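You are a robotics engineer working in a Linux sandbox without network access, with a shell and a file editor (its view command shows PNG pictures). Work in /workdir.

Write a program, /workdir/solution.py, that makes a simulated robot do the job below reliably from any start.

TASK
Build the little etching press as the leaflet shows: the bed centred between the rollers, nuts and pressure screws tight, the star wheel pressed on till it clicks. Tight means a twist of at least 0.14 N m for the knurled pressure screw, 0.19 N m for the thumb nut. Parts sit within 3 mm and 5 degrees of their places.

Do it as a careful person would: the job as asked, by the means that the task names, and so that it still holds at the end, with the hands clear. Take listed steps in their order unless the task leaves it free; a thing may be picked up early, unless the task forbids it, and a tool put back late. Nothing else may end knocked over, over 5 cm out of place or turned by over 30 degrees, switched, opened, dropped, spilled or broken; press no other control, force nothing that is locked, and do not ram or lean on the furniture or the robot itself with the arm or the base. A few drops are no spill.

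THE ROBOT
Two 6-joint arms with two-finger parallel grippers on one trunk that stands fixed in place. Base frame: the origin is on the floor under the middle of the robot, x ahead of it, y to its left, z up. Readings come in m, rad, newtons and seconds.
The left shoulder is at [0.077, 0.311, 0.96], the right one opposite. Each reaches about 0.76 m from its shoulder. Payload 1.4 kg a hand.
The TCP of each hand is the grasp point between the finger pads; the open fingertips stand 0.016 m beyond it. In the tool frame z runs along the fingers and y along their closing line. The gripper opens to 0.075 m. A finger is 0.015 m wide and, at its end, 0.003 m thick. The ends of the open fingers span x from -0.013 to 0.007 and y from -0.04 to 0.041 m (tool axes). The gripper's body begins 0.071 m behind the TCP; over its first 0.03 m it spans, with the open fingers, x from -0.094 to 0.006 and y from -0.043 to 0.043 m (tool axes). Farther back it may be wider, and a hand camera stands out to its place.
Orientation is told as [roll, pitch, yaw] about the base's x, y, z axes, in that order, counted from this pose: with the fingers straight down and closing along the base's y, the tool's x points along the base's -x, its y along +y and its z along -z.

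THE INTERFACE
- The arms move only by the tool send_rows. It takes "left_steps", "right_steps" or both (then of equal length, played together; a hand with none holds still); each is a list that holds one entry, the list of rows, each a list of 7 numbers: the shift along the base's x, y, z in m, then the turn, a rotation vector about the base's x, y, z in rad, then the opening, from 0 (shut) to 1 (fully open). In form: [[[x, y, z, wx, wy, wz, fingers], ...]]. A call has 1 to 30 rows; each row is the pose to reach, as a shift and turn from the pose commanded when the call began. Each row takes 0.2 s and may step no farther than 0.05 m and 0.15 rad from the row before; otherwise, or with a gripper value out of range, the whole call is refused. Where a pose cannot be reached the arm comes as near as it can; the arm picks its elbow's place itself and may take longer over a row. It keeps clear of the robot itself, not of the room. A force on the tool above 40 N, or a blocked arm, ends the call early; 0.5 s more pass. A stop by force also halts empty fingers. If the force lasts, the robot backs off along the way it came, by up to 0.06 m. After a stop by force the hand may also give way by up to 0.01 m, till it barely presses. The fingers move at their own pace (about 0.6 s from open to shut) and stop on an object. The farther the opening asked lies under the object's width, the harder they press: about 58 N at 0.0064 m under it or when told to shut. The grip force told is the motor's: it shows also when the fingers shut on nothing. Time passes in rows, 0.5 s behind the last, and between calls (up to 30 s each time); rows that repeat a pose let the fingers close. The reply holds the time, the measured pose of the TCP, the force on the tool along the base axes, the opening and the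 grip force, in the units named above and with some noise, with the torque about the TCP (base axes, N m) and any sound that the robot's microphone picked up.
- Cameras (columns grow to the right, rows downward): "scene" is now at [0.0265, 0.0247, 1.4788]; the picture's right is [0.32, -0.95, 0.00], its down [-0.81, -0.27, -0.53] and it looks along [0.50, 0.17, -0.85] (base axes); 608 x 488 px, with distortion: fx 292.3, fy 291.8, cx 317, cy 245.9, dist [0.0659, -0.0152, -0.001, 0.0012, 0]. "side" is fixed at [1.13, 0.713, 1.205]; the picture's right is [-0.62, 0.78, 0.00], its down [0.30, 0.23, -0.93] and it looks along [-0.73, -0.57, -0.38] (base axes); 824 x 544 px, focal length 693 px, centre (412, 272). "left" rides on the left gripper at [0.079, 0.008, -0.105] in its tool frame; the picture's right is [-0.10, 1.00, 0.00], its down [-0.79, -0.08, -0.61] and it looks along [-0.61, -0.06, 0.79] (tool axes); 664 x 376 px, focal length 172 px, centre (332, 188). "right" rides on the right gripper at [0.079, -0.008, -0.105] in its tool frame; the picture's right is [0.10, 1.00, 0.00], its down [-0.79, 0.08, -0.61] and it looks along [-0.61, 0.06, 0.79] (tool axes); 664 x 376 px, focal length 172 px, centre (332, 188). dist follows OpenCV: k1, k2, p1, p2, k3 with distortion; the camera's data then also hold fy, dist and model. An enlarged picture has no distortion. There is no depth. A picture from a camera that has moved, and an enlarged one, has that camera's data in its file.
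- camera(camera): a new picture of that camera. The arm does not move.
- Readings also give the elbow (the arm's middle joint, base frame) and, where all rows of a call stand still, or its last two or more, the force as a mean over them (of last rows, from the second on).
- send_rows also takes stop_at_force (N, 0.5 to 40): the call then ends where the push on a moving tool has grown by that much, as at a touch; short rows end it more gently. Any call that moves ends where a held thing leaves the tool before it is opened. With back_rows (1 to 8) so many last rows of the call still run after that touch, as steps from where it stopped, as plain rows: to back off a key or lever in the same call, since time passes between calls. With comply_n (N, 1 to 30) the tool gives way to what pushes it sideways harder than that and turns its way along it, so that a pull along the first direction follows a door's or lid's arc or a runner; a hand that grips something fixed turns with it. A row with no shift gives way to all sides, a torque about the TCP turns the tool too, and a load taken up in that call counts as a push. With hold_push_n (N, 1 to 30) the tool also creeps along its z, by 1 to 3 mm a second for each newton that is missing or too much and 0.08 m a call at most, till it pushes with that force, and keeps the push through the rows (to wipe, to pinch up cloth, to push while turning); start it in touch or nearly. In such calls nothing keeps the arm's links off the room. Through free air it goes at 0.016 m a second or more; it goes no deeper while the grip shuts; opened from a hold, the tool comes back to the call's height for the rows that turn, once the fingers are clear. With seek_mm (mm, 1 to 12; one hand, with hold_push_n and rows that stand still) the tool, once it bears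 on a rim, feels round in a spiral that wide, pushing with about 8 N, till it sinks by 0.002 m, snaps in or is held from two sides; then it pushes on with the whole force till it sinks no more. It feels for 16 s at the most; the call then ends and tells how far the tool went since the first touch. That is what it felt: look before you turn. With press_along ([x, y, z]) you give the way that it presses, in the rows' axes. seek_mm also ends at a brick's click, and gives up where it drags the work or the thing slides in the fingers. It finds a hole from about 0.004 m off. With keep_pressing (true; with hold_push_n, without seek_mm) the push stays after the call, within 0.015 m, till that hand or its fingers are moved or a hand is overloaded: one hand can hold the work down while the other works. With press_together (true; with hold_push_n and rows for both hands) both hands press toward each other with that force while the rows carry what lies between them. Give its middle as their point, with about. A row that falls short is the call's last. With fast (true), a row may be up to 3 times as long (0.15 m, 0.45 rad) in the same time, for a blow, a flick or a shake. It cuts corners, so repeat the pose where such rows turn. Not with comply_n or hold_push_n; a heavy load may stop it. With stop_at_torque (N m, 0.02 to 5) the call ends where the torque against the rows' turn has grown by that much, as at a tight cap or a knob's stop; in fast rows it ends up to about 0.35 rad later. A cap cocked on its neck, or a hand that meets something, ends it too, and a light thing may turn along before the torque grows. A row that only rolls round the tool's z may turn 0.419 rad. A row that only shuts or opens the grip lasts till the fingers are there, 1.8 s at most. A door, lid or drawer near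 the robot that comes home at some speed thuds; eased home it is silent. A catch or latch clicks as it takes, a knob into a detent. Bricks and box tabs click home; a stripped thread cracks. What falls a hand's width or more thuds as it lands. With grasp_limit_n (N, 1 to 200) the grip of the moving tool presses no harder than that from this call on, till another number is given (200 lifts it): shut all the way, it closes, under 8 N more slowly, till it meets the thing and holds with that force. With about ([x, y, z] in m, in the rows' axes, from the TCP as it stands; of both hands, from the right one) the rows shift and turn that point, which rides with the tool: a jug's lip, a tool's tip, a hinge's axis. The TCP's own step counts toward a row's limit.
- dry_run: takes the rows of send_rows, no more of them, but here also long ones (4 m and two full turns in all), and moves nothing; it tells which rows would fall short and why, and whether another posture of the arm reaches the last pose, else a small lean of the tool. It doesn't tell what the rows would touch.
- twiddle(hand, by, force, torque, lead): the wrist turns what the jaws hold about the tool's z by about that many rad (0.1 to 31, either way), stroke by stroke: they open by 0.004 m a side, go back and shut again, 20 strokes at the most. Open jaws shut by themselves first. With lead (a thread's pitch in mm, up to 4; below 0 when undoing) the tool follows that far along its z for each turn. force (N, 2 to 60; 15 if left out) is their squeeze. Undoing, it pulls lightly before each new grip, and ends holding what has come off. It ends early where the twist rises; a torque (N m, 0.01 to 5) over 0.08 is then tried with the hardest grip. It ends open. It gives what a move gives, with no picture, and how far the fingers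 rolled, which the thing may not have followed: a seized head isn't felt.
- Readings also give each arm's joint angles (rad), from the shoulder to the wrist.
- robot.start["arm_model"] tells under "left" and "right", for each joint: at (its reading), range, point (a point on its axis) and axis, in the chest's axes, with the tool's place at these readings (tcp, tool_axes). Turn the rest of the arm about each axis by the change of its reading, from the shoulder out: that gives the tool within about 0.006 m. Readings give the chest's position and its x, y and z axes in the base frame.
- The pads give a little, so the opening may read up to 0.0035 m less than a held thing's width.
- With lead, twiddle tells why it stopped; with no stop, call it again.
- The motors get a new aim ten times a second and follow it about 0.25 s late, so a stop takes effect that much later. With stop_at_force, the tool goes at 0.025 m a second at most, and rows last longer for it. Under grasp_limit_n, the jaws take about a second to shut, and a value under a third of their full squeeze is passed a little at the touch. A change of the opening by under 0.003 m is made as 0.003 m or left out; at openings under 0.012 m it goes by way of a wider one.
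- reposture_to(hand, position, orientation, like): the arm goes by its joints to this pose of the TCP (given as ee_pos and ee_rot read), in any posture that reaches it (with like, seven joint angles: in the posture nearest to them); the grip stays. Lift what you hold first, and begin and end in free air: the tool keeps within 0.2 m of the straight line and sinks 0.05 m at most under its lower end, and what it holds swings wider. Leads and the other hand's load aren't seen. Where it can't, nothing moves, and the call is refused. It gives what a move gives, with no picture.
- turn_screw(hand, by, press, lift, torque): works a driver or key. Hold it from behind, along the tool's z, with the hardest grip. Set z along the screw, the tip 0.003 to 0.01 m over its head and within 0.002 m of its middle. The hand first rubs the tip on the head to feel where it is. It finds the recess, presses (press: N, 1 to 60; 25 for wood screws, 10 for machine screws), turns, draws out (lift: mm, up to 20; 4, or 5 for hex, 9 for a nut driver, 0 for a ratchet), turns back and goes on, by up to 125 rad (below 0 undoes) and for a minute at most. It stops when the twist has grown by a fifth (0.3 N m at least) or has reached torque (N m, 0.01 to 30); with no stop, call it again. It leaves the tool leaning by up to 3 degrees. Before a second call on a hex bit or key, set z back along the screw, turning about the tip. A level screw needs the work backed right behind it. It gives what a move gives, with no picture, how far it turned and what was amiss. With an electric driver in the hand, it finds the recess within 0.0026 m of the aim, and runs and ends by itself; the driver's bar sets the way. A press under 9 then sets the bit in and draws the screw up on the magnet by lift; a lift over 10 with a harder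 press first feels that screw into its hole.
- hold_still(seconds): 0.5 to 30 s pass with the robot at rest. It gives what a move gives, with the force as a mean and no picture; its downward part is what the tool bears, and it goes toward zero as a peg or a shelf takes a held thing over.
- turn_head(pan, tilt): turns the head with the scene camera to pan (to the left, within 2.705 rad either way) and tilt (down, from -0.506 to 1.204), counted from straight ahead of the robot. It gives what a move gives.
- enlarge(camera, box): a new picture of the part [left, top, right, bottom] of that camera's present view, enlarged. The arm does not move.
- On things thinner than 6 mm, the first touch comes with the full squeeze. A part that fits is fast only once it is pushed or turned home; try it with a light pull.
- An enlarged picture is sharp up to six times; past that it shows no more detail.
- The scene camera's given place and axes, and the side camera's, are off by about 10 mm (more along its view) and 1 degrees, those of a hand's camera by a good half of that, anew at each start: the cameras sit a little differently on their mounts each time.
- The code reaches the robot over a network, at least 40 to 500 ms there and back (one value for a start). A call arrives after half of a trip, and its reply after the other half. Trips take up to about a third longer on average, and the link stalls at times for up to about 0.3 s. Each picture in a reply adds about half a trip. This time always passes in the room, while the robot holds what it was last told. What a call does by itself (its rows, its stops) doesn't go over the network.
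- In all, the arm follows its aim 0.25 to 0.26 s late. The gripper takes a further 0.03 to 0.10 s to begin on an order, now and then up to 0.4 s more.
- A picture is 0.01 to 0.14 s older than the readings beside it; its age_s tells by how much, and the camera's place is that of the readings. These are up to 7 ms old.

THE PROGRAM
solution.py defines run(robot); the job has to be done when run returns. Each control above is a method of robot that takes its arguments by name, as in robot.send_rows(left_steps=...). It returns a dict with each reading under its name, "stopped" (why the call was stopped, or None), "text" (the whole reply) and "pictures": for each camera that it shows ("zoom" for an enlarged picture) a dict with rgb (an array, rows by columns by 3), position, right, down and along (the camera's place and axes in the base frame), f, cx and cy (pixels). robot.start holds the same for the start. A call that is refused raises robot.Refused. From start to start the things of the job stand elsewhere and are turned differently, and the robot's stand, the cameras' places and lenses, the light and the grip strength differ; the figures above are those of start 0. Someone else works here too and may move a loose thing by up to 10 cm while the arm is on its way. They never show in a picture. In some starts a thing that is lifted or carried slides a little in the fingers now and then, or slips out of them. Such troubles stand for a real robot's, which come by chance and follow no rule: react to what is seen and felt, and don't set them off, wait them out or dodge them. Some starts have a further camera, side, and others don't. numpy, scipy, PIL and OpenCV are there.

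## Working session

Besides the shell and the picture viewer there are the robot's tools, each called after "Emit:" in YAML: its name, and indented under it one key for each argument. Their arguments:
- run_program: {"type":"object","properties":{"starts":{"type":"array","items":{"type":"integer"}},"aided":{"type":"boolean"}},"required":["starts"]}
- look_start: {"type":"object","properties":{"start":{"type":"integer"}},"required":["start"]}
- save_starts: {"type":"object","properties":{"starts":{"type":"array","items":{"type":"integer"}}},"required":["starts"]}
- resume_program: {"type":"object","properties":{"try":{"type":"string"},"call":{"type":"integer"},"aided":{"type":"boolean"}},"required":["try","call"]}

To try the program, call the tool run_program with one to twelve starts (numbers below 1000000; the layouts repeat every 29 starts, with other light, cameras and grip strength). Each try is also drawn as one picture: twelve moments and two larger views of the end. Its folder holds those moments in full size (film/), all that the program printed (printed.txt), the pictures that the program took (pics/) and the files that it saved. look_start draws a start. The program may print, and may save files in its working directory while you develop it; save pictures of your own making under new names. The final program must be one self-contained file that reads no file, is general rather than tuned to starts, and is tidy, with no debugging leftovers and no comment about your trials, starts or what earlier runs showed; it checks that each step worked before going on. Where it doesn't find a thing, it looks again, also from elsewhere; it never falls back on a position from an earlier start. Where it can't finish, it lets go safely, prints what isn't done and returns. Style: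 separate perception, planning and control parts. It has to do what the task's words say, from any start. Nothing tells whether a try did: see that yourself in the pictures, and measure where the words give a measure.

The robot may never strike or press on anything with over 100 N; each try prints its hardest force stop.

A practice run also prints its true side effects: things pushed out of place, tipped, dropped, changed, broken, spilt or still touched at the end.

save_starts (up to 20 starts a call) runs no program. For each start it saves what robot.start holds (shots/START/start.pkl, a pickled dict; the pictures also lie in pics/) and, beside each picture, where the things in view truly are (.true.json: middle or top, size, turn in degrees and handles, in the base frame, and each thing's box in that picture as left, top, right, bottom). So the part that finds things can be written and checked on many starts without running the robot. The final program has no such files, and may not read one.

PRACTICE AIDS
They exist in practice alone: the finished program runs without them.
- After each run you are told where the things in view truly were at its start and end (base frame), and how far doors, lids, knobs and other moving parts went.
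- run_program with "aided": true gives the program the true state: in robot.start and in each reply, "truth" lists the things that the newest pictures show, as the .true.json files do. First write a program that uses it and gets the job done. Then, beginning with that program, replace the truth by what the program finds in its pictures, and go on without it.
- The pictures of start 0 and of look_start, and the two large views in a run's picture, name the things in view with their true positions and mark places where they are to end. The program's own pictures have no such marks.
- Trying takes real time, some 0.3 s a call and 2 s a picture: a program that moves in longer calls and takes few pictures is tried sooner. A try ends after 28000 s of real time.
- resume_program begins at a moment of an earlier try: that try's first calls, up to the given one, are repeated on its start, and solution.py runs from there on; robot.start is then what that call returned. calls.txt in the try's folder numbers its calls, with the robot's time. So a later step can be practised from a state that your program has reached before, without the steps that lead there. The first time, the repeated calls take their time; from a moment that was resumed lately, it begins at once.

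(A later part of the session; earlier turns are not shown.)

```bash
cd /workdir; cat src/_head.py src/a_geometry.py src/b_mesh.py src/c_parts.py
```

```text
"""Builds the little etching press: rollers, bed, bearing blocks, bridges, nuts, screws, star wheel."""
import itertools
import math

import cv2
import numpy as np
from scipy.optimize import least_squares
from scipy.spatial.transform import Rotation
# ======================================================================================
# Geometry: rigid transforms and the kinematics of the arms
# ======================================================================================
HANDS = ("left", "right")
EX, EY, EZ = np.eye(3)
FINGERS_DOWN = np.diag([-1.0, 1.0, -1.0])
DEG = math.pi / 180


def unit(v):
    return np.asarray(v, float) / (np.linalg.norm(v) + 1e-12)


def norm(v):
    return float(np.linalg.norm(v))


def wrap(angle, period=2 * math.pi):
    return (angle + period / 2) % period - period / 2


def rot(vector):
    return cv2.Rodrigues(np.array(vector, float))[0]


def rotvec(matrix):
    return Rotation.from_matrix(matrix[:3, :3]).as_rotvec()


def axis_turn(axis, angle):
    """Rotation about the axis 0, 1 or 2; like most of what follows it also takes arrays."""
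    angle = np.asarray(angle, float)
    i, j = (axis + 1) % 3, (axis + 2) % 3
    m = np.zeros(angle.shape + (3, 3))
    m[..., axis, axis] = 1
    m[..., i, i] = m[..., j, j] = np.cos(angle)
    m[..., j, i] = np.sin(angle)
    m[..., i, j] = -m[..., j, i]
    return m


def rot_x(angle):
    return axis_turn(0, angle)


def rot_y(angle):
    return axis_turn(1, angle)


def rot_z(angle):
    return axis_turn(2, angle)


def pose(rotation=np.eye(3), position=(0, 0, 0)):
    m = np.zeros(np.broadcast_shapes(np.shape(rotation)[:-2], np.shape(position)[:-1]) + (4, 4))
    m[..., :3, :3], m[..., :3, 3], m[..., 3, 3] = rotation, position, 1
    return m


def shift(x=0.0, y=0.0, z=0.0):
    return pose(position=(x, y, z))


def moved(m, vector):
    return pose(m[..., :3, :3], m[..., :3, 3] + vector)


def flat_pose(x, y, z, yaw):
    return pose(rot_z(yaw), (x, y, z))


def yaw_of(m):
    return np.arctan2(m[..., 1, 0], m[..., 0, 0])


def inverse(m):
    back = np.swapaxes(m[..., :3, :3], -1, -2)
    return pose(back, -(back @ m[..., :3, 3:])[..., 0])


def apply(m, points):
    if m.ndim > 2:
        return points @ np.swapaxes(m[..., :3, :3], -1, -2) + m[..., None, :3, 3]
    return np.asarray(points, float) @ m[:3, :3].T + m[:3, 3]


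def twist_pose(x):
    """The pose made of a shift x[:3] and a rotation vector x[3:]."""
    return pose(rot(x[3:6]), x[:3])


def pose_twist(m):
    return np.r_[m[:3, 3], rotvec(m)]


def adjoint(m):
    """Carries twists from the frame m into the frame that m is given in."""
    r = m[:3, :3]
    return np.block([[r, np.cross(m[:3, 3], r.T).T], [np.zeros((3, 3)), r]])


def between(a, b, shares):
    """Poses on the straight way from a to b."""
    turn = rotvec(b[:3, :3] @ a[:3, :3].T)
    return np.array([pose(rot(s * turn) @ a[:3, :3], a[:3, 3] + s * (b[:3, 3] - a[:3, 3])) for s in shares])


def apart(a, b):
    """The distance and the angle between poses."""
    cosine = ((a[..., :3, :3] * b[..., :3, :3]).sum((-1, -2)) - 1) / 2
    return np.linalg.norm(a[..., :3, 3] - b[..., :3, 3], axis=-1), np.arccos(np.clip(cosine, -1, 1))


def turned_about(m, point, vector):
    r = rot(vector)
    return pose(r @ m[:3, :3], point + r @ (m[:3, 3] - point))


def angle_between(a, b):
    return math.acos(float(np.clip(unit(a) @ unit(b), -1, 1)))


def turn_onto(a, b):
    """The shortest rotation vector that takes the direction a to b."""
    return unit(np.cross(a, b)) * angle_between(a, b)


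JOINT_LOW = np.array([-2.58, -1.536, 0.36, -1.536, 0.035, -2.059])
JOINT_HIGH = np.array([3.02, 2.059, 3.054, 1.536, 3.107, 2.059])
UPPER_ARM, FOREARM, WRIST_DROP = 0.264, (0.245, 0.06), 0.074
TOOL_OFFSET, TOOL_LENGTH = 0.044, 0.1663
STRAIGHT_ELBOW = math.atan2(FOREARM[1], FOREARM[0])


def side_of(hand):
    return 1 if hand == "left" else -1


def shoulder_of(hand):
    return np.array([0.06, 0.3 * side_of(hand), 0.96])


def link_poses(hand, q):
    """Frames of the six joints, from the shoulder out, and of the tool."""
    s, h, q = side_of(hand), math.pi / 2, np.moveaxis(q, -1, 0)
    steps = (pose(rot_z(-s * q[0]), shoulder_of(hand)), pose(rot_y(q[1]), (0.02, 0, 0)),
             pose(rot_y(q[2] - h), (0, 0, UPPER_ARM)), pose(rot_y(q[3] - h), (FOREARM[0], 0, FOREARM[1])),
             pose(rot_x(s * (q[4] - h)), (0, 0, -WRIST_DROP)), pose(rot_z(s * q[5])),
             pose(FINGERS_DOWN, (-TOOL_OFFSET, 0, -TOOL_LENGTH)))
    return list(itertools.accumulate(steps, np.matmul))


def tool_pose(hand, q):
    return link_poses(hand, q)[-1]


def joint_angles(hand, m):
    """Inverse kinematics with the elbow up. Beyond the arm's length the elbow's angle is under straight."""
    s = side_of(hand)
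    wrist = m[..., :3, 3] - TOOL_OFFSET * m[..., :3, 0] - TOOL_LENGTH * m[..., :3, 2] - shoulder_of(hand)
    bearing = np.arctan2(wrist[..., 1], wrist[..., 0])
    local = rot_z(-bearing) @ m[..., :3, :3] @ FINGERS_DOWN
    pitch = np.arctan2(local[..., 0, 2], local[..., 2, 2])
    lean = -np.arcsin(np.clip(local[..., 1, 2], -1, 1))
    roll = yaw_of(rot_x(-lean) @ rot_y(-pitch) @ local)
    r = np.hypot(wrist[..., 0], wrist[..., 1]) - 0.02 + WRIST_DROP * np.sin(pitch)
    z = wrist[..., 2] + WRIST_DROP * np.cos(pitch)
    fore = math.hypot(*FOREARM)
    cosine = (r * r + z * z - UPPER_ARM ** 2 - fore ** 2) / (2 * UPPER_ARM * fore)
    bend = np.arccos(np.clip(cosine, -1, 1)) - np.maximum(cosine - 1, 0)
    q2 = np.arctan2(r, z) - np.arctan2(fore * np.sin(bend), UPPER_ARM + fore * np.cos(bend))
    q3 = bend + STRAIGHT_ELBOW
    return np.stack([-s * bearing, q2, q3, wrap(pitch - q2 - q3 + math.pi), s * lean + math.pi / 2, s * roll], -1)


def joint_margin(q):
    """How far, in rad, the joints are from their limits and the elbow from nearly straight."""
    return np.minimum(q - JOINT_LOW, JOINT_HIGH - q).min(-1)


class Chain:
    """An arm as it truly is: its joints stand off their readings, and its foot off its place."""

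    def __init__(self, hand, offsets=np.zeros(6), foot=np.zeros(6)):
        self.hand, self.offsets, self.shoulder = hand, offsets, shoulder_of(hand)
        self.base = shift(*self.shoulder) @ twist_pose(foot) @ shift(*-self.shoulder)

    def links(self, q):
        return [self.base @ m for m in link_poses(self.hand, q + self.offsets)]

    def tool(self, q):
        return self.base @ tool_pose(self.hand, q + self.offsets)

    def joints(self, tool):
        return joint_angles(self.hand, inverse(self.base) @ tool) - self.offsets

    def margin(self, q):
        return np.minimum(joint_margin(q), q[..., 2] + self.offsets[2] - JOINT_LOW[2])

    def bearing(self, point):
        return math.atan2(point[1] - self.shoulder[1], point[0] - self.shoulder[0])

    def jacobian(self, q, point):
        """How a point, given in the tool's frame, shifts and how the tool turns with each joint."""
        s, links = side_of(self.hand), self.links(q)
        axes = np.array([link[:3, :3] @ axis for link, axis in zip(links, (-s * EZ, EY, EY, EY, s * EX, s * EZ))])
        levers = apply(links[-1], point) - [link[:3, 3] for link in links[:6]]
        return np.c_[np.cross(axes, levers), axes].T


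def read_pose(reply, hand):
    return pose(Rotation.from_euler("xyz", reply[hand + "_ee_rot"]).as_matrix() @ FINGERS_DOWN, reply[hand + "_ee_pos"])
# ======================================================================================
# Perception: solid shapes as meshes
# ======================================================================================
class Mesh:
    """Triangles, to tell what hides what, and edges with the normals of their two faces."""
    FIELDS = ("corners", "normals", "signs", "ends", "sides", "sharp")

    def __init__(self, *arrays):
        self.corners, self.normals, self.signs, self.ends, self.sides, self.sharp = arrays

    def at(self, m):
        r = m[:3, :3].T
        return Mesh(apply(m, self.corners), self.normals @ r, self.signs, apply(m, self.ends),
                    self.sides @ r, self.sharp)

    def without_edges(self):
        return Mesh(self.corners, self.normals, self.signs, self.ends[:0], self.sides[:0], self.sharp[:0])


def join(*meshes):
    return Mesh(*(np.concatenate([getattr(m, f) for m in meshes]) for f in Mesh.FIELDS))


def loft(rings, hole=False, crease=35):
    """The solid (or hole) through counter-clockwise rings of points, listed from the bottom up."""
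    rings = np.asarray(rings, float)
    after = np.roll(rings, -1, axis=1)
    a, b, c, d = rings[:-1], after[:-1], after[1:], rings[1:]
    walls = np.cross(c - a, d - b)
    walls /= np.linalg.norm(walls, axis=2, keepdims=True) + 1e-15
    if hole:
        walls = -walls
    count = rings.shape[1]
    corners = [np.stack([a, b, c], 2).reshape(-1, 3, 3), np.stack([a, c, d], 2).reshape(-1, 3, 3)]
    normals = [walls.reshape(-1, 3)] * 2
    signs = [np.ones(2 * len(normals[0]))]
    caps = []
    for k, way in ((0, -1), (-1, 1)):
        centre = np.tile(rings[k].mean(0), (count, 1))
        fan = np.cross(rings[k] - centre, after[k] - centre)
        up = unit(fan.sum(0))
        caps.append(np.tile(way * up, (1, count, 1)))
        corners.append(np.stack([centre, rings[k], after[k]], 1))
        normals.append(caps[-1][0])
        signs.append(np.sign(fan @ up) * (-1 if hole else 1))
    faces = np.concatenate([caps[0], walls, caps[1]])
    ends = np.concatenate([np.stack([rings, after], 2), np.stack([a, d], 2)]).reshape(-1, 2, 3)
    sides = np.concatenate([np.stack([faces[:-1], faces[1:]], 2),
                            np.stack([np.roll(walls, 1, axis=1), walls], 2)]).reshape(-1, 2, 3)
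    sharp = (sides[:, 0] * sides[:, 1]).sum(1) < math.cos(crease * DEG)
    return Mesh(np.concatenate(corners), np.concatenate(normals), np.concatenate(signs), ends, sides, sharp)


def inset(outline, by):
    outline = np.asarray(outline, float)
    along = np.roll(outline, -1, axis=0) - outline
    inward = np.c_[-along[:, 1], along[:, 0]] / np.linalg.norm(along, axis=1, keepdims=True)
    before = np.roll(inward, 1, axis=0)
    return outline + by * (inward + before) / (1 + (inward * before).sum(1, keepdims=True))


def prism(outline, low, high, bevel=0.0, hole=False):
    """A counter-clockwise outline drawn out along z, with bevelled rims. Sizes are in mm."""
    by = -bevel if hole else bevel
    layers = [(by, low), (0, low + bevel), (0, high - bevel), (by, high)] if bevel else [(0, low), (0, high)]
    return loft([np.c_[inset(outline, i), np.full(len(outline), z)] / 1000 for i, z in layers], hole)


def arc(x, y, radius, first, last, steps):
    angles = np.linspace(first, last, steps + 1) * DEG
    return [(x + radius * math.cos(a), y + radius * math.sin(a)) for a in angles]


def rectangle(half_x, half_y, radius=0.0, steps=3):
    signs = ((1, 1), (-1, 1), (-1, -1), (1, -1))
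    if not radius:
        return [(i * half_x, j * half_y) for i, j in signs]
    return [p for k, (i, j) in enumerate(signs)
            for p in arc(i * (half_x - radius), j * (half_y - radius), radius, 90 * k, 90 * k + 90, steps)]


def lathe(profile, sides=24, hole=False):
    """The (radius, z) profile turned about z. Sizes are in mm."""
    angles = np.arange(sides) * 2 * math.pi / sides
    grow = 2 / (1 + math.cos(math.pi / sides))
    return loft([np.c_[grow * r * np.cos(angles), grow * r * np.sin(angles), np.full(sides, z)] / 1000
                 for r, z in profile], hole)


def ball(radius):
    return lathe([(radius * math.cos(a), radius * math.sin(a)) for a in np.linspace(-80, 80, 8) * DEG], 14)


def mm(x=0.0, y=0.0, z=0.0):
    return shift(x / 1000, y / 1000, z / 1000)


Z_TO_Y = pose(rot_x(-math.pi / 2))
Z_TO_X = pose(rot_y(math.pi / 2))
UPRIGHT = pose(rot_x(math.pi / 2))
HALF_TURN = pose(rot_z(math.pi))
# ======================================================================================
# The kit and the gripper: shapes for seeing, solids for planning. Sizes are in mm.
# ======================================================================================
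def stand_mesh():
    side = [(80, 14.5), (80, 23.5), (66, 33.6), (57.2, 51), (54, 79), (54, 149.7), (9.4, 149.7), (6.4, 146.7)]
    side += arc(0, 71.3, 6.4, 0, -60, 2)
    plate = prism(side + [(0, 64.9)] + [(-x, z) for x, z in side[::-1]], -7, 7, 0.9)
    window = prism(arc(30, 117.4, 11.1, 0, 180, 5) + arc(30, 71.5, 11.1, 180, 360, 5), -7, 7, 0.9, hole=True)
    stud = lathe([(2.9, 149.7), (2.9, 169), (1.9, 170)], 12)
    post = lathe([(4.8, 14.5), (4.8, 82.4)], 12)
    half = join(join(plate, window, window.at(mm(-60))).at(mm(0, 59) @ UPRIGHT), stud.at(mm(44, 59)),
                stud.at(mm(-44, 59)), prism(rectangle(6, 46.2, 1.5, 1), 82.4, 88.9).at(mm(84)),
                post.at(mm(84, 34)), post.at(mm(84, -34)))
    return join(half, half.at(HALF_TURN), prism(rectangle(112, 66, 6.7), 2.5, 14.5, 1.1))


def roller_mesh(end):
    return lathe([(5, -end), (5.8, 0.8 - end), (5.8, -50.1), (7.8, -50.1), (7.8, -45), (18, -45), (18, 45), (7.8, 45),
                  (7.8, 50.1), (5.8, 50.1), (5.8, 65.2), (5, 66)], 28).at(Z_TO_Y)


def bed_mesh():
    handle = prism(rectangle(5, 25, 1.5, 1), 5, 21.7, 1).at(mm(104))
    return join(prism(rectangle(110, 50.5, 3), 0, 5), handle, handle.at(HALF_TURN))


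def block_mesh():
    side = [(4.6, 0), (5.9, 2), (5.9, 26), (4.6, 28)]
    web = prism(side + [(-x, z) for x, z in side[::-1]], -7.5, 7.5).at(UPRIGHT)
    flange = prism(rectangle(13, 2), 3, 25, 0.8).at(mm(0, 9.5))
    return join(web, flange, flange.at(HALF_TURN))


def bridge_mesh():
    hole = lathe([(3.45, 0), (3.45, 11)], 14, hole=True)
    return join(prism(rectangle(55, 11, 4), 0, 11), hole.at(mm(44)), hole.at(mm(-44)),
                lathe([(9.5, 11), (9.5, 15.7)], 20), lathe([(4.3, 11), (4.3, 15.7)], 16, hole=True))


def nut_mesh():
    return join(lathe([(7.47, 0), (7.47, 5), (12.85, 5), (12.85, 14.8)], 28),
                lathe([(3.07, 0), (3.07, 14.8)], 14, hole=True))


def screw_mesh():
    return lathe([(3, 0), (3.9, 1), (3.9, 17.5), (7.8, 17.5), (7.8, 20.5), (3.9, 20.5), (3.9, 38.7), (14.5, 38.7),
                  (14.5, 50.8)], 28)


def wheel_mesh():
    spoke = join(lathe([(3.5, 12), (3.5, 50.5)], 12).at(Z_TO_X), ball(7.75).at(mm(54.5))).at(mm(0, 0, 7.5))
    return join(lathe([(13, 0.5), (13, 25), (11, 27)], 24), *(spoke.at(m) for m in turns(4)))


def cradle_mesh():
    top = [(70, 14), (50, 14), (38, 2), (26, 14)]
    rail = prism([(70, 0)] + top + [(-x, z) for x, z in top[::-1]] + [(-70, 0)], -5, 5).at(mm(0, 36) @ UPRIGHT)
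    return join(rail, rail.at(HALF_TURN), prism(rectangle(10, 31), 0, 6))


def fingers_mesh(width):
    stations = ((-61.5, -90.4, 21.6), (-52.6, -88.4, 20.7), (-46.6, -70.9, 18.9), (-38.6, -52.4, 16),
                (-28.6, -44.2, 12.4), (-18.6, -35.8, 8.7), (-8.6, -27.3, 5.9), (1.4, -18.8, 4.9),
                (11.9, -6.1, 3.6), (13.4, -3.7, 2.6))
    halves = []
    for way in (1, -1):
        rings = []
        for z, back, thickness in stations:
            front, inner = 5.6 + 0.0143 * (13.4 - z), 500 * width - 0.2 + 0.05 * (13.4 - z)
            ring = [(front, inner + thickness), (back, inner + thickness), (back, inner), (front, inner)]
            rings.append([(x / 1000, way * y / 1000, z / 1000) for x, y in ring[::way]])
        halves.append(loft(rings))
    both = join(*halves)
    low = both.ends[:, :, 2].min(1) > -0.055
    return Mesh(both.corners, both.normals, both.signs, both.ends[low], both.sides[low], both.sharp[low] & False)


def gripper_screen(width):
    return join(fingers_mesh(width), prism(rectangle(50, 45), -140, -62).at(mm(-44))).without_edges()


def turns(count, axis=2):
    return pose(axis_turn(axis, np.arange(count) * 2 * math.pi / count))


def box(x, y, z, radius=0.0, frame=np.eye(4)):
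    """A solid from the ranges of its core along x, y, z, grown by radius across z."""
    spans = np.array([x, y, z], float) / 1000
    return frame @ shift(*spans.mean(1)), np.ptp(spans, axis=1) / 2, radius / 1000


def rod(radius, low, high, frame=np.eye(4)):
    return box((0, 0), (0, 0), (low, high), radius, frame)


def both_ways(*solids):
    return [(m @ frame, half, radius) for frame, half, radius in solids for m in turns(2)]


PINCH, NAIL = np.array([0.001, 0.0, 0.007]), np.array([0.004, 0.0, 0.0145])


def pinches(points, yaws, tilts, by=PINCH):
    """Tool poses that bring a place between the fingertips to the points (mm) at the angles given (degrees)."""
    yaw, tilt = (a.ravel() * DEG for a in np.meshgrid(yaws, tilts, indexing="ij"))
    axes = rot_z(yaw) @ rot_y(-tilt) @ FINGERS_DOWN
    return np.concatenate([pose(axes, np.array(point) / 1000 - axes @ by) for point in points])


class Kind:
    """What is known of a sort of part.

    patch: the colour, the least and the most area (mm2) and the height (mm) of the patch that gives it away.
    alike: the turns that leave it the same. axis: the one that it is round about.
    grasps: the tool poses that hold it, at the opening width. rest: its origin's height as it is laid out."""

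    def __init__(self, name, count, mesh, solids, patch=None, alike=turns(2), axis=None, grasps=None, width=0, rest=0):
        self.name, self.count, self.mesh, self.solids, self.patch = name, count, mesh, solids, patch
        self.alike, self.axis, self.grasps, self.width, self.rest = alike, axis, grasps, width / 1000, rest / 1000
        corners = mesh.corners.reshape(-1, 3)
        self.bounds = np.array(list(itertools.product(*zip(corners.min(0), corners.max(0)))))
        self.middle = self.bounds.mean(0)
        self.radius = float(np.linalg.norm(corners - self.middle, axis=1).max())

    def nearest(self, at, near):
        """The pose that looks the same as at and is turned least from near."""
        if self.axis is None or self is WHEEL:
            return at
        spin = rotvec(at[:3, :3].T @ near[:3, :3])[self.axis]
        return at @ pose(axis_turn(self.axis, spin))


TILTS, STEEP_TILTS = np.arange(-10, 51, 5), np.arange(-10, 61, 5)
ROLLER_GRASPS = pinches([(0, y, 3) for y in range(-16, 17, 4)], (90, -90), np.arange(15, 41, 5))
STAND = Kind("stand", 1, stand_mesh(), both_ways(
    box((-54, 54), (52, 66), (0, 150)), box((-80, 80), (52, 66), (0, 34)), box((78, 90), (-46, 46), (0, 89)),
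    rod(3, 150, 170, mm(44, 59)), rod(3, 150, 170, mm(-44, 59))) + [box((-112, 112), (-66, 66), (0, 15))],
    ("green", 9000, 50000, 50))
DRIVE_ROLLER = Kind("long drive roller", 1, roller_mesh(90.3), [rod(18, -45, 45, Z_TO_Y), rod(6, -90, 66, Z_TO_Y)],
                    ("steel", 500, 3500, 8), turns(48, 1), 1, ROLLER_GRASPS, 36, 25)
PRESSURE_ROLLER = Kind("short pressure roller", 1, roller_mesh(66),
                       [rod(18, -45, 45, Z_TO_Y), rod(6, -66, 66, Z_TO_Y)], ("steel", 500, 3500, 8),
                       np.concatenate([turns(48, 1), HALF_TURN @ turns(48, 1)]), 1, ROLLER_GRASPS, 36, 25)
BED = Kind("bed", 1, bed_mesh(),
           [box((-110, 110), (-50, 50), (0, 5))] + both_ways(box((99, 109), (-25, 25), (0, 22))),
           ("brown", 7000, 30000, 5), grasps=pinches([(-104, 0, 19)], (90, -90), TILTS), width=10)
BLOCK = Kind("bearing block", 2, block_mesh(), [box((-13, 13), (-11.5, 11.5), (0, 28))], ("brass", 120, 1600, 14),
             grasps=pinches([(0, 0, 24.5)], (0,), TILTS), width=23)
BRIDGE = Kind("bridge", 2, bridge_mesh(), [box((-51, 51), (-7, 7), (0, 11), 4), rod(9.5, 0, 16)],
              ("red", 500, 4000, 9), grasps=pinches([(x, 0, 11.5) for x in (0, -22, -44)], (0,), TILTS), width=22)
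NUT = Kind("thumb nut", 4, nut_mesh(), [rod(13, 5, 15), rod(7.6, 0, 5)], ("brass", 120, 1600, 10), turns(36), 2,
           pinches([(0, 0, 11)], (0,), STEEP_TILTS), 26)
SCREW = Kind("pressure screw", 2, screw_mesh(), [rod(14.7, 39, 51), rod(4, 0, 39), rod(8, 17, 21)],
             ("black", 300, 1400, 45), turns(36), 2, pinches([(0, 0, 45)], (0,), STEEP_TILTS), 29, 2)
WHEEL = Kind("star wheel", 1, wheel_mesh(), [rod(13, 0, 27)] + both_ways(
    rod(3.5, 0, 50, mm(0, 0, 7.5) @ Z_TO_X), rod(3.5, 0, 50, mm(0, 0, 7.5) @ Z_TO_Y),
    rod(7.7, 0, 15.5, mm(54.5)), rod(7.7, 0, 15.5, mm(0, 54.5))), ("green", 250, 1400, 16), turns(36), 2,
    pinches([(0, 0, 24)], (0,), TILTS), 26)
HOLDER = Kind("screw holder", 1, prism(rectangle(52, 22, 3.5, 2), 0, 19.5), [box((-52, 52), (-22, 22), (0, 20))])
CRADLE = Kind("roller cradle", 1, cradle_mesh(),
              both_ways(box((-70, 70), (31, 41), (0, 14))) + [box((-10, 10), (-31, 31), (0, 6))])
MAKESHIFT_GRASPS = {
    BLOCK: (pinches([(0, 0, 20)], range(0, 180, 15), range(0, 56, 5)), 0.048),
    BRIDGE: (np.concatenate([pinches([(0, 0, 12)], range(0, 180, 15), range(0, 56, 5), NAIL),
                             pinches([(-48, 0, 3)], range(-24, 25, 8), range(30, 51, 5), NAIL)]), 0.04)}
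PARTS = (DRIVE_ROLLER, PRESSURE_ROLLER, BED, BLOCK, BRIDGE, NUT, SCREW, WHEEL)
```

```bash
cd /workdir; cat src/d_edges.py src/e_calibration.py src/f_bench.py
```

```text
# ======================================================================================
# Perception: pictures, and fitting a mesh to the edges in them
# ======================================================================================
class View:
    """A picture without distortion and the pose that its camera is said to have."""

    def __init__(self, picture):
        self.rgb = np.ascontiguousarray(picture["rgb"])
        self.f, self.centre = float(picture["f"]), np.array([picture["cx"], picture["cy"]], float) - 0.5
        axes = np.column_stack([picture["right"], picture["down"], picture["along"]])
        self.told = pose(Rotation.from_matrix(axes).as_matrix(), picture["position"])
        self.size = np.array(self.rgb.shape[1::-1])
        self._tones = {}

    def tones(self, blur):
        """The picture on a scale that gives dark and light parts a like contrast."""
        if blur not in self._tones:
            smooth = cv2.GaussianBlur(self.rgb.astype(np.float32), (0, 0), blur)
            self._tones[blur] = np.log(smooth + 30)
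        return self._tones[blur]

    def project(self, points):
        return points[..., :2] / np.maximum(points[..., 2:], 1e-3) * self.f + self.centre

    def rays(self, pixels):
        xy = (np.asarray(pixels, float) - self.centre) / self.f
        return np.concatenate([xy, np.ones(xy.shape[:-1] + (1,))], -1)

    def holds(self, pixels, border=0):
        return ((pixels >= border) & (pixels <= self.size - 1 - border)).all(-1)


def hidden(points, mesh, slack=0.0008):
    """Which points lie behind the mesh; both are given in the camera's frame."""
    front = ((mesh.normals * mesh.corners[:, 0]).sum(1) < 0) & (mesh.corners[:, :, 2].max(1) > 0.005)
    a, b, c = mesh.corners[front].transpose(1, 0, 2)
    volume = (np.cross(a, b) * c).sum(1)
    solid = np.abs(volume) > 1e-14
    a, b, c, volume, signs = a[solid], b[solid], c[solid], volume[solid, None], mesh.signs[front][solid]
    nearer = (points * (1 - slack / np.linalg.norm(points, axis=1, keepdims=True)) + [3e-6, 2e-6, 0])
    nearer = nearer.astype(np.float32)
    u, v, w = (nearer @ (np.cross(p, q) / volume).astype(np.float32).T for p, q in ((b, c), (c, a), (a, b)))
    return ((u > 0) & (v > 0) & (w > 0) & (u + v + w > 1)) @ signs.astype(np.float32) > 0.5


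class Outline:
    """Points on the visible edges of a mesh at a pose in the camera's frame."""

    def __init__(self, view, mesh, placed, screen=None, most=500):
        local = mesh.at(placed)
        sight = local.ends.mean(1)
        facing = -(local.sides * sight[:, None]).sum(2) / np.linalg.norm(sight, axis=1, keepdims=True)
        rim = (facing[:, 0] > 0) != (facing[:, 1] > 0)
        shown = np.flatnonzero((rim | (mesh.sharp & (facing.min(1) > 0))) & (local.ends[:, :, 2].min(1) > 0.02))
        pixels = view.project(local.ends[shown])
        inside = ((pixels.max(1) > 0) & (pixels.min(1) < view.size)).all(1)
        shown, pixels = shown[inside], pixels[inside]
        lengths = np.minimum(np.linalg.norm(pixels[:, 1] - pixels[:, 0], axis=1), 1500)
        run = np.r_[0, np.cumsum(lengths)]
        solid = local if screen is None else join(local, screen)
        spacing = max(3.0, run[-1] / (6 * most))
        marks = np.arange(spacing / 2, run[-1], spacing)
        k = np.searchsorted(run, marks, side="right") - 1
        share = ((marks - run[k]) / lengths[k])[:, None]
        ends = mesh.ends[shown[k]]
        points = ends[:, 0] + share * (ends[:, 1] - ends[:, 0])
        seen = apply(placed, points)
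        keep = np.flatnonzero(view.holds(view.project(seen), 4))
        keep = keep[::max(1, len(keep) // (2 * most))]
        keep = keep[~hidden(seen[keep], solid)]
        along = (pixels[k, 1] - pixels[k, 0])[keep] / lengths[k][keep, None]
        self.points, self.across = points[keep], np.c_[-along[:, 1], along[:, 0]]
        self.edge, self.share, self.rim = shown[k][keep], share[keep], rim[shown[k]][keep]
        self.pixels = view.project(seen[keep])

    def __len__(self):
        return len(self.points)


EDGE_FAINT, EDGE_CLEAR = 0.012, 0.06


def edge_profiles(view, pixels, across, span, blur):
    """The strength of the colour change along each point's normal, at offsets -span .. span."""
    offsets = np.arange(-span - 1, span + 2, dtype=np.float32)
    grid = pixels[:, None] + across[:, None] * offsets[:, None]
    along = np.c_[across[:, 1], -across[:, 0]][:, None]
    colours = sum(cv2.remap(view.tones(blur), (grid + s * along).astype(np.float32), None, cv2.INTER_LINEAR,
                            borderMode=cv2.BORDER_REPLICATE) for s in (-1.5, 0, 1.5)) / 3
    return np.linalg.norm(colours[:, 2:] - colours[:, :-2], axis=2) / 2


def nearest_edges(view, pixels, across, reach):
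    """For each point the offset of the likeliest edge about reach pixels around it, and its clearness."""
    span = int(2.5 * reach + 2)
    strength = edge_profiles(view, pixels, across, span, 0.9 if reach < 5 else 1.4)
    before, here, after = strength[:, :-2], strength[:, 1:-1], strength[:, 2:]
    peak = (here >= before) & (here > after) & (here > EDGE_FAINT)
    offsets = np.arange(-span + 1, span) + 0.5 * (before - after) / np.minimum(before - 2 * here + after, -1e-6)
    clearness = peak * here / (here + EDGE_CLEAR)
    best = (clearness * np.exp(-0.5 * (np.clip(offsets, -span, span) / reach) ** 2)).argmax(1)
    rows = np.arange(len(best))
    return np.clip(offsets[rows, best], -span, span), clearness[rows, best]


class Fit:
    """A pose in the camera's frame, how well the picture bears it out, and how firmly it is fixed."""

    def __init__(self, placed, score=0.0, count=0, information=None):
        self.placed, self.score, self.count, self.information = placed, score, count, information


def refine(view, mesh, placed, screen=None, reaches=(6, 3, 2, 1.5), prior=None, most=500):
    """Draws the pose to the picture's edges. prior is a pose and the information (6 x 6) about it."""
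    centre, belief = prior or (placed, np.diag(1 / np.array([0.03] * 3 + [0.3] * 3) ** 2))
    for reach in reaches:
        outline = Outline(view, mesh, placed, screen, most)
        if len(outline) < 12:
            return Fit(placed)
        offsets, clearness = nearest_edges(view, outline.pixels, outline.across, reach)
        goal = (outline.pixels * outline.across).sum(1) + offsets
        noise = max(0.4 * reach, 0.6) * math.sqrt(max(len(outline) / 40, 1))
        for _ in range(3):
            seen = apply(placed, outline.points)
            miss = goal - (view.project(seen) * outline.across).sum(1)
            slope = np.c_[outline.across, -(outline.across * seen[:, :2]).sum(1) / seen[:, 2]]
            slope = (slope * view.f / seen[:, 2:]) @ placed[:3, :3]
            jacobian = np.c_[slope, np.cross(outline.points, slope)]
            weighted = jacobian.T * (clearness / (1 + (miss / (0.6 * reach)) ** 2) / noise ** 2)
            information = weighted @ jacobian
            pull = weighted @ miss + belief @ pose_twist(inverse(placed) @ centre)
            placed = placed @ twist_pose(np.linalg.solve(information + belief, pull))
    agreement = np.minimum(clearness / 0.35, 1) * np.exp(-0.5 * (miss / 1.0) ** 2)
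    return Fit(placed, float(agreement.mean()), len(outline), information)


def oriented_edges(view, step):
    """Eight maps, shrunk by step, of how clear an edge of each direction is at each place."""
    key = ("oriented", step)
    if key not in view._tones:
        tones = view.tones(max(0.9, 0.45 * step))[::step, ::step]
        dx, dy = (cv2.Sobel(tones, -1, i, 1 - i, ksize=3) / 8 for i in (1, 0))
        xx, xy, yy = (dx * dx).sum(2), (dx * dy).sum(2), (dy * dy).sum(2)
        strength, direction = np.sqrt(xx + yy), 0.5 * np.arctan2(2 * xy, xx - yy)
        clearness = strength ** 2 / (strength ** 2 + EDGE_CLEAR ** 2)
        view._tones[key] = np.stack([clearness * (np.cos(direction - k * math.pi / 8) ** 6 - 0.2)
                                     for k in range(8)])
    return view._tones[key]


def slide(view, mesh, placed, radius, screen=None):
    """The best sideways shift of a pose, within radius pixels, and its score."""
    outline = Outline(view, mesh, placed, screen, 120)
    if len(outline) < 12:
        return placed, -1.0
    extent = np.ptp(outline.pixels, axis=0).max()
    step = int(np.clip(extent / 70, 1, 4))
    span = int(radius / step) + 1
    maps = np.pad(oriented_edges(view, step), ((0, 0), (span, span + 1), (span, span + 1)))
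    bins = np.round(np.arctan2(outline.across[:, 1], outline.across[:, 0]) * 8 / math.pi).astype(int) % 8
    cells = np.round(outline.pixels / step).astype(int)
    total = sum(maps[k, v:v + 2 * span + 1, u:u + 2 * span + 1] for k, (u, v) in zip(bins, cells)) / len(outline)
    v, u = np.unravel_index(total.argmax(), total.shape)
    middle = outline.pixels.mean(0)
    before, after = view.rays([middle, middle + step * np.array([u - span, v - span])])
    return pose(rot(turn_onto(before, after))) @ placed, float(total.max())


def search(view, mesh, guesses, radius, screen=None, prior=None, tries=3):
    """The best fit from several guesses, each of which may be radius metres off sideways.

    prior, if given, makes a prior for refine from a pose."""
    slid = sorted((slide(view, mesh, g, radius * view.f / g[2, 3], screen) for g in guesses), key=lambda s: -s[1])
    fits = [refine(view, mesh, placed, screen, (6, 4, 3, 2, 1.5, 1.5), prior and prior(placed))
            for placed, _ in slid[:tries]]
    return max(fits, key=lambda fit: fit.score)
# ======================================================================================
# Perception: where the arms and the cameras truly are
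# ======================================================================================
def variances(*spreads):
    return np.diag(np.concatenate([np.ravel(s) for s in spreads]) ** 2)


ARM_SPREAD = [0.008, 0.012, 0.015, 0.06, 0.025, 0.06] + [0.005] * 3 + [0.012] * 3 + [0.003] * 3 + [0.015] * 3
FINGER_PLAY = variances([0.0003] * 3, [0.004] * 3)
USUAL_TABLE_HEIGHT = 0.75
CAMERA_PLAY = {"scene": variances([0.0002] * 3, [0.0004] * 3), "hand": variances([0.0008] * 3, [0.003] * 3)}


class Calibration:
    """A Kalman filter over the errors of both arms and of the three cameras, and over the stand's pose."""
    SLOTS = {"left": slice(0, 18), "right": slice(18, 36), "scene": slice(36, 42), "stand": slice(42, 46)}

    def __init__(self, start):
        self.mounts = {hand: inverse(read_pose(start, hand)) @ View(start["pictures"][hand]).told for hand in HANDS}
        self.state, self.pinned = np.r_[np.zeros(44), USUAL_TABLE_HEIGHT, 0], False
        self.covariance = variances(ARM_SPREAD, ARM_SPREAD, [0.01, 0.01, 0.015], [0.018] * 3, np.zeros(4))

    def _slot(self, name, state):
        return (self.state if state is None else state)[self.SLOTS[name]]

    def chain(self, hand, state=None):
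        errors = self._slot(hand, state)
        return Chain(hand, errors[:6].copy(), errors[12:])

    def mount(self, hand, state=None):
        return self.mounts[hand] @ twist_pose(self._slot(hand, state)[6:12])

    def posture(self, hand, told):
        """The joint readings that go with the pose told for a hand's camera."""
        return joint_angles(hand, told @ inverse(self.mounts[hand]))

    def camera(self, name, told, state=None):
        if name == "scene":
            return told @ twist_pose(self._slot(name, state))
        return self.chain(name, state).tool(self.posture(name, told)) @ self.mount(name, state)

    def stand(self, state=None):
        return flat_pose(*self._slot("stand", state))

    def doubt_stand(self, spreads, at=None):
        """Widens what is believed of the stand's x, y, z and yaw, about a new pose if one is given."""
        slot = self.SLOTS["stand"]
        if at is not None:
            self.state[slot] = np.r_[at[:3, 3], wrap(yaw_of(at), math.pi)]
        self.covariance[slot, slot] += variances(spreads)

    def pin_stand(self):
        """Takes the stand's present pose as the frame that all later errors are counted in."""
        slot, p = self.SLOTS["stand"], self.covariance
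        self.covariance = p - p[:, slot] @ np.linalg.pinv(p[slot, slot]) @ p[slot]
        self.pinned = True

    def foresee(self, predict, play, state=None):
        """The pose in a camera's frame that predict makes of the state, its slopes and its covariance."""
        state = self.state if state is None else state
        placed = predict(state)
        back = inverse(placed)
        changes = np.array([back @ predict(state + 1e-6 * e) for e in np.eye(len(state))]) / 1e-6
        slopes = changes[:, (0, 1, 2, 2, 0, 1), (3, 3, 3, 1, 2, 0)].T
        return placed, slopes, slopes @ self.covariance @ slopes.T + adjoint(back) @ play @ adjoint(back).T

    def absorb(self, predict, play, fit):
        """Takes in a fit that was made under the prior from foresee."""
        state = self.state
        for _ in range(3):
            placed, slopes, spread = self.foresee(predict, play, state)
            gain = self.covariance @ slopes.T @ np.linalg.inv(spread)
            state = self.state + gain @ (pose_twist(inverse(placed) @ fit.placed) + slopes @ (state - self.state))
        left = np.linalg.inv(np.linalg.inv(spread) + fit.information)
        self.state, self.covariance = state, self.covariance - gain @ (spread - left) @ gain.T
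# ======================================================================================
# Perception: what is on the table
# ======================================================================================
class Thing:
    """A part at a pose. Once it is fitted to the press the pose counts from the stand."""

    def __init__(self, kind, at):
        self.kind, self.at, self.fitted, self.carried = kind, at, False, False


class Bench:
    """What is believed to be where."""

    def __init__(self, calibration):
        self.calibration, self.things, self.ground = calibration, [], np.zeros((0, 2), np.float32)

    def note_ground(self):
        """Wherever things lie there is table; so there is between them."""
        feet = [apply(at, kind.bounds)[:, :2] for kind, at in self.placed()]
        self.ground = cv2.convexHull(np.concatenate([self.ground] + feet).astype(np.float32))[:, 0]

    def covers(self, points):
        return np.array([cv2.pointPolygonTest(self.ground, (float(x), float(y)), False) >= 0 for x, y, _ in points])

    @property
    def stand(self):
        return self.calibration.stand()

    @property
    def table(self):
        return self.stand[2, 3]

    def loose(self, kind):
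        return [t for t in self.things if t.kind is kind and not t.fitted]

    def lacking(self):
        return [kind for kind in PARTS if sum(t.kind is kind for t in self.things) < kind.count]

    def placed(self, without=()):
        """The kind and the pose of everything but the things named and those in a hand."""
        stand = self.stand
        rest = [(t.kind, stand @ t.at if t.fitted else t.at) for t in self.things
                if t not in without and not t.carried]
        return rest if STAND in without else [(STAND, stand)] + rest

    def room(self, without=()):
        return Room(self.table, [solid for kind, at in self.placed(without) for solid in placed_solids(kind, at)])

    def screen(self, camera, centre, radius, without=()):
        """In a camera's frame, the meshes that may hide some of a ball."""
        back, sight = inverse(camera), centre - camera[:3, 3]
        meshes = []
        for kind, at in self.placed(without):
            middle = apply(at, kind.middle) - camera[:3, 3]
            share = np.clip(middle @ sight / (sight @ sight), 0, 1)
            if norm(middle - share * sight) < kind.radius + share * radius:
                meshes.append(kind.mesh.without_edges().at(back @ at))
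        return meshes


def ground_colour(pixels):
    """The table's colour, from pixels of which the lighter half mostly shows it."""
    return np.median(pixels[pixels.sum(1) >= np.median(pixels.sum(1))], 0) * 0.96


def colour_masks(rgb, table_colour):
    """The pixels of each of the kit's colours, told by how they differ from the table's."""
    red, green, blue = np.log((cv2.GaussianBlur(rgb, (0, 0), 0.8) + 5.0) / (table_colour + 5.0)).transpose(2, 0, 1)
    warm, cool, light = red - green, blue - green, (red + green + blue) / 3
    return {"green": (warm < -0.18) & (light < -0.2),
            "brown": (warm > 0.12) & (warm < 0.36) & (np.abs(cool) < 0.11) & (light < -0.18),
            "red": (warm > 0.45) & (cool > -0.12),
            "brass": (cool < -0.42) & (warm < 0.35),
            "black": (light < -0.72) & (np.abs(warm) < 0.17) & (cool > 0.03),
            "steel": (cool > 0.085) & (warm < -0.02) & (light > -0.05)}


def within_reach(points):
    return (points[..., 0] > 0.15) & np.any(
        [np.linalg.norm(points[..., :2] - shoulder_of(hand)[:2], axis=-1) < 0.76 for hand in HANDS], 0)


class Shot(View):
    """A view with its camera's best known pose and, in the camera's frame, the meshes that ride before it."""

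    def __init__(self, picture, name, calibration, near=()):
        super().__init__(picture)
        self.name, self.near = name, list(near)
        self.camera = calibration.camera(name, self.told)

    def cast(self, pixels, height):
        """Where the pixels' rays meet a level plane."""
        rays = self.rays(pixels) @ self.camera[:3, :3].T
        return self.camera[:3, 3] + rays * (height - self.camera[2, 3]) / np.minimum(rays[..., 2:], -0.02)

    def pixels(self, points):
        return self.project(apply(inverse(self.camera), points))

    def screen(self, bench, kind, at, without):
        meshes = self.near + bench.screen(self.camera, apply(at, kind.middle), kind.radius, without)
        return join(*meshes) if meshes else None

    def patches(self, table):
        """By colour, the middle pixel and the area in square metres of each patch within the arms' reach."""
        grid = np.stack(np.meshgrid(*map(np.arange, self.size)), -1)
        ground = self.cast(grid, table)
        inside = within_reach(ground)
        if inside.sum() < 100:
            return {}
        masks = colour_masks(self.rgb, ground_colour(self.rgb[inside]))
        found = {}
        for colour, mask in masks.items():
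            joined = cv2.morphologyEx(np.uint8(mask & inside), cv2.MORPH_CLOSE, np.ones((3, 3), np.uint8))
            _, _, stats, middles = cv2.connectedComponentsWithStats(joined)
            ranges = np.linalg.norm(self.cast(middles, table) - self.camera[:3, 3], axis=1)
            found[colour] = list(zip(middles, stats[:, cv2.CC_STAT_AREA] * (ranges / self.f) ** 2))[1:]
        return found
```

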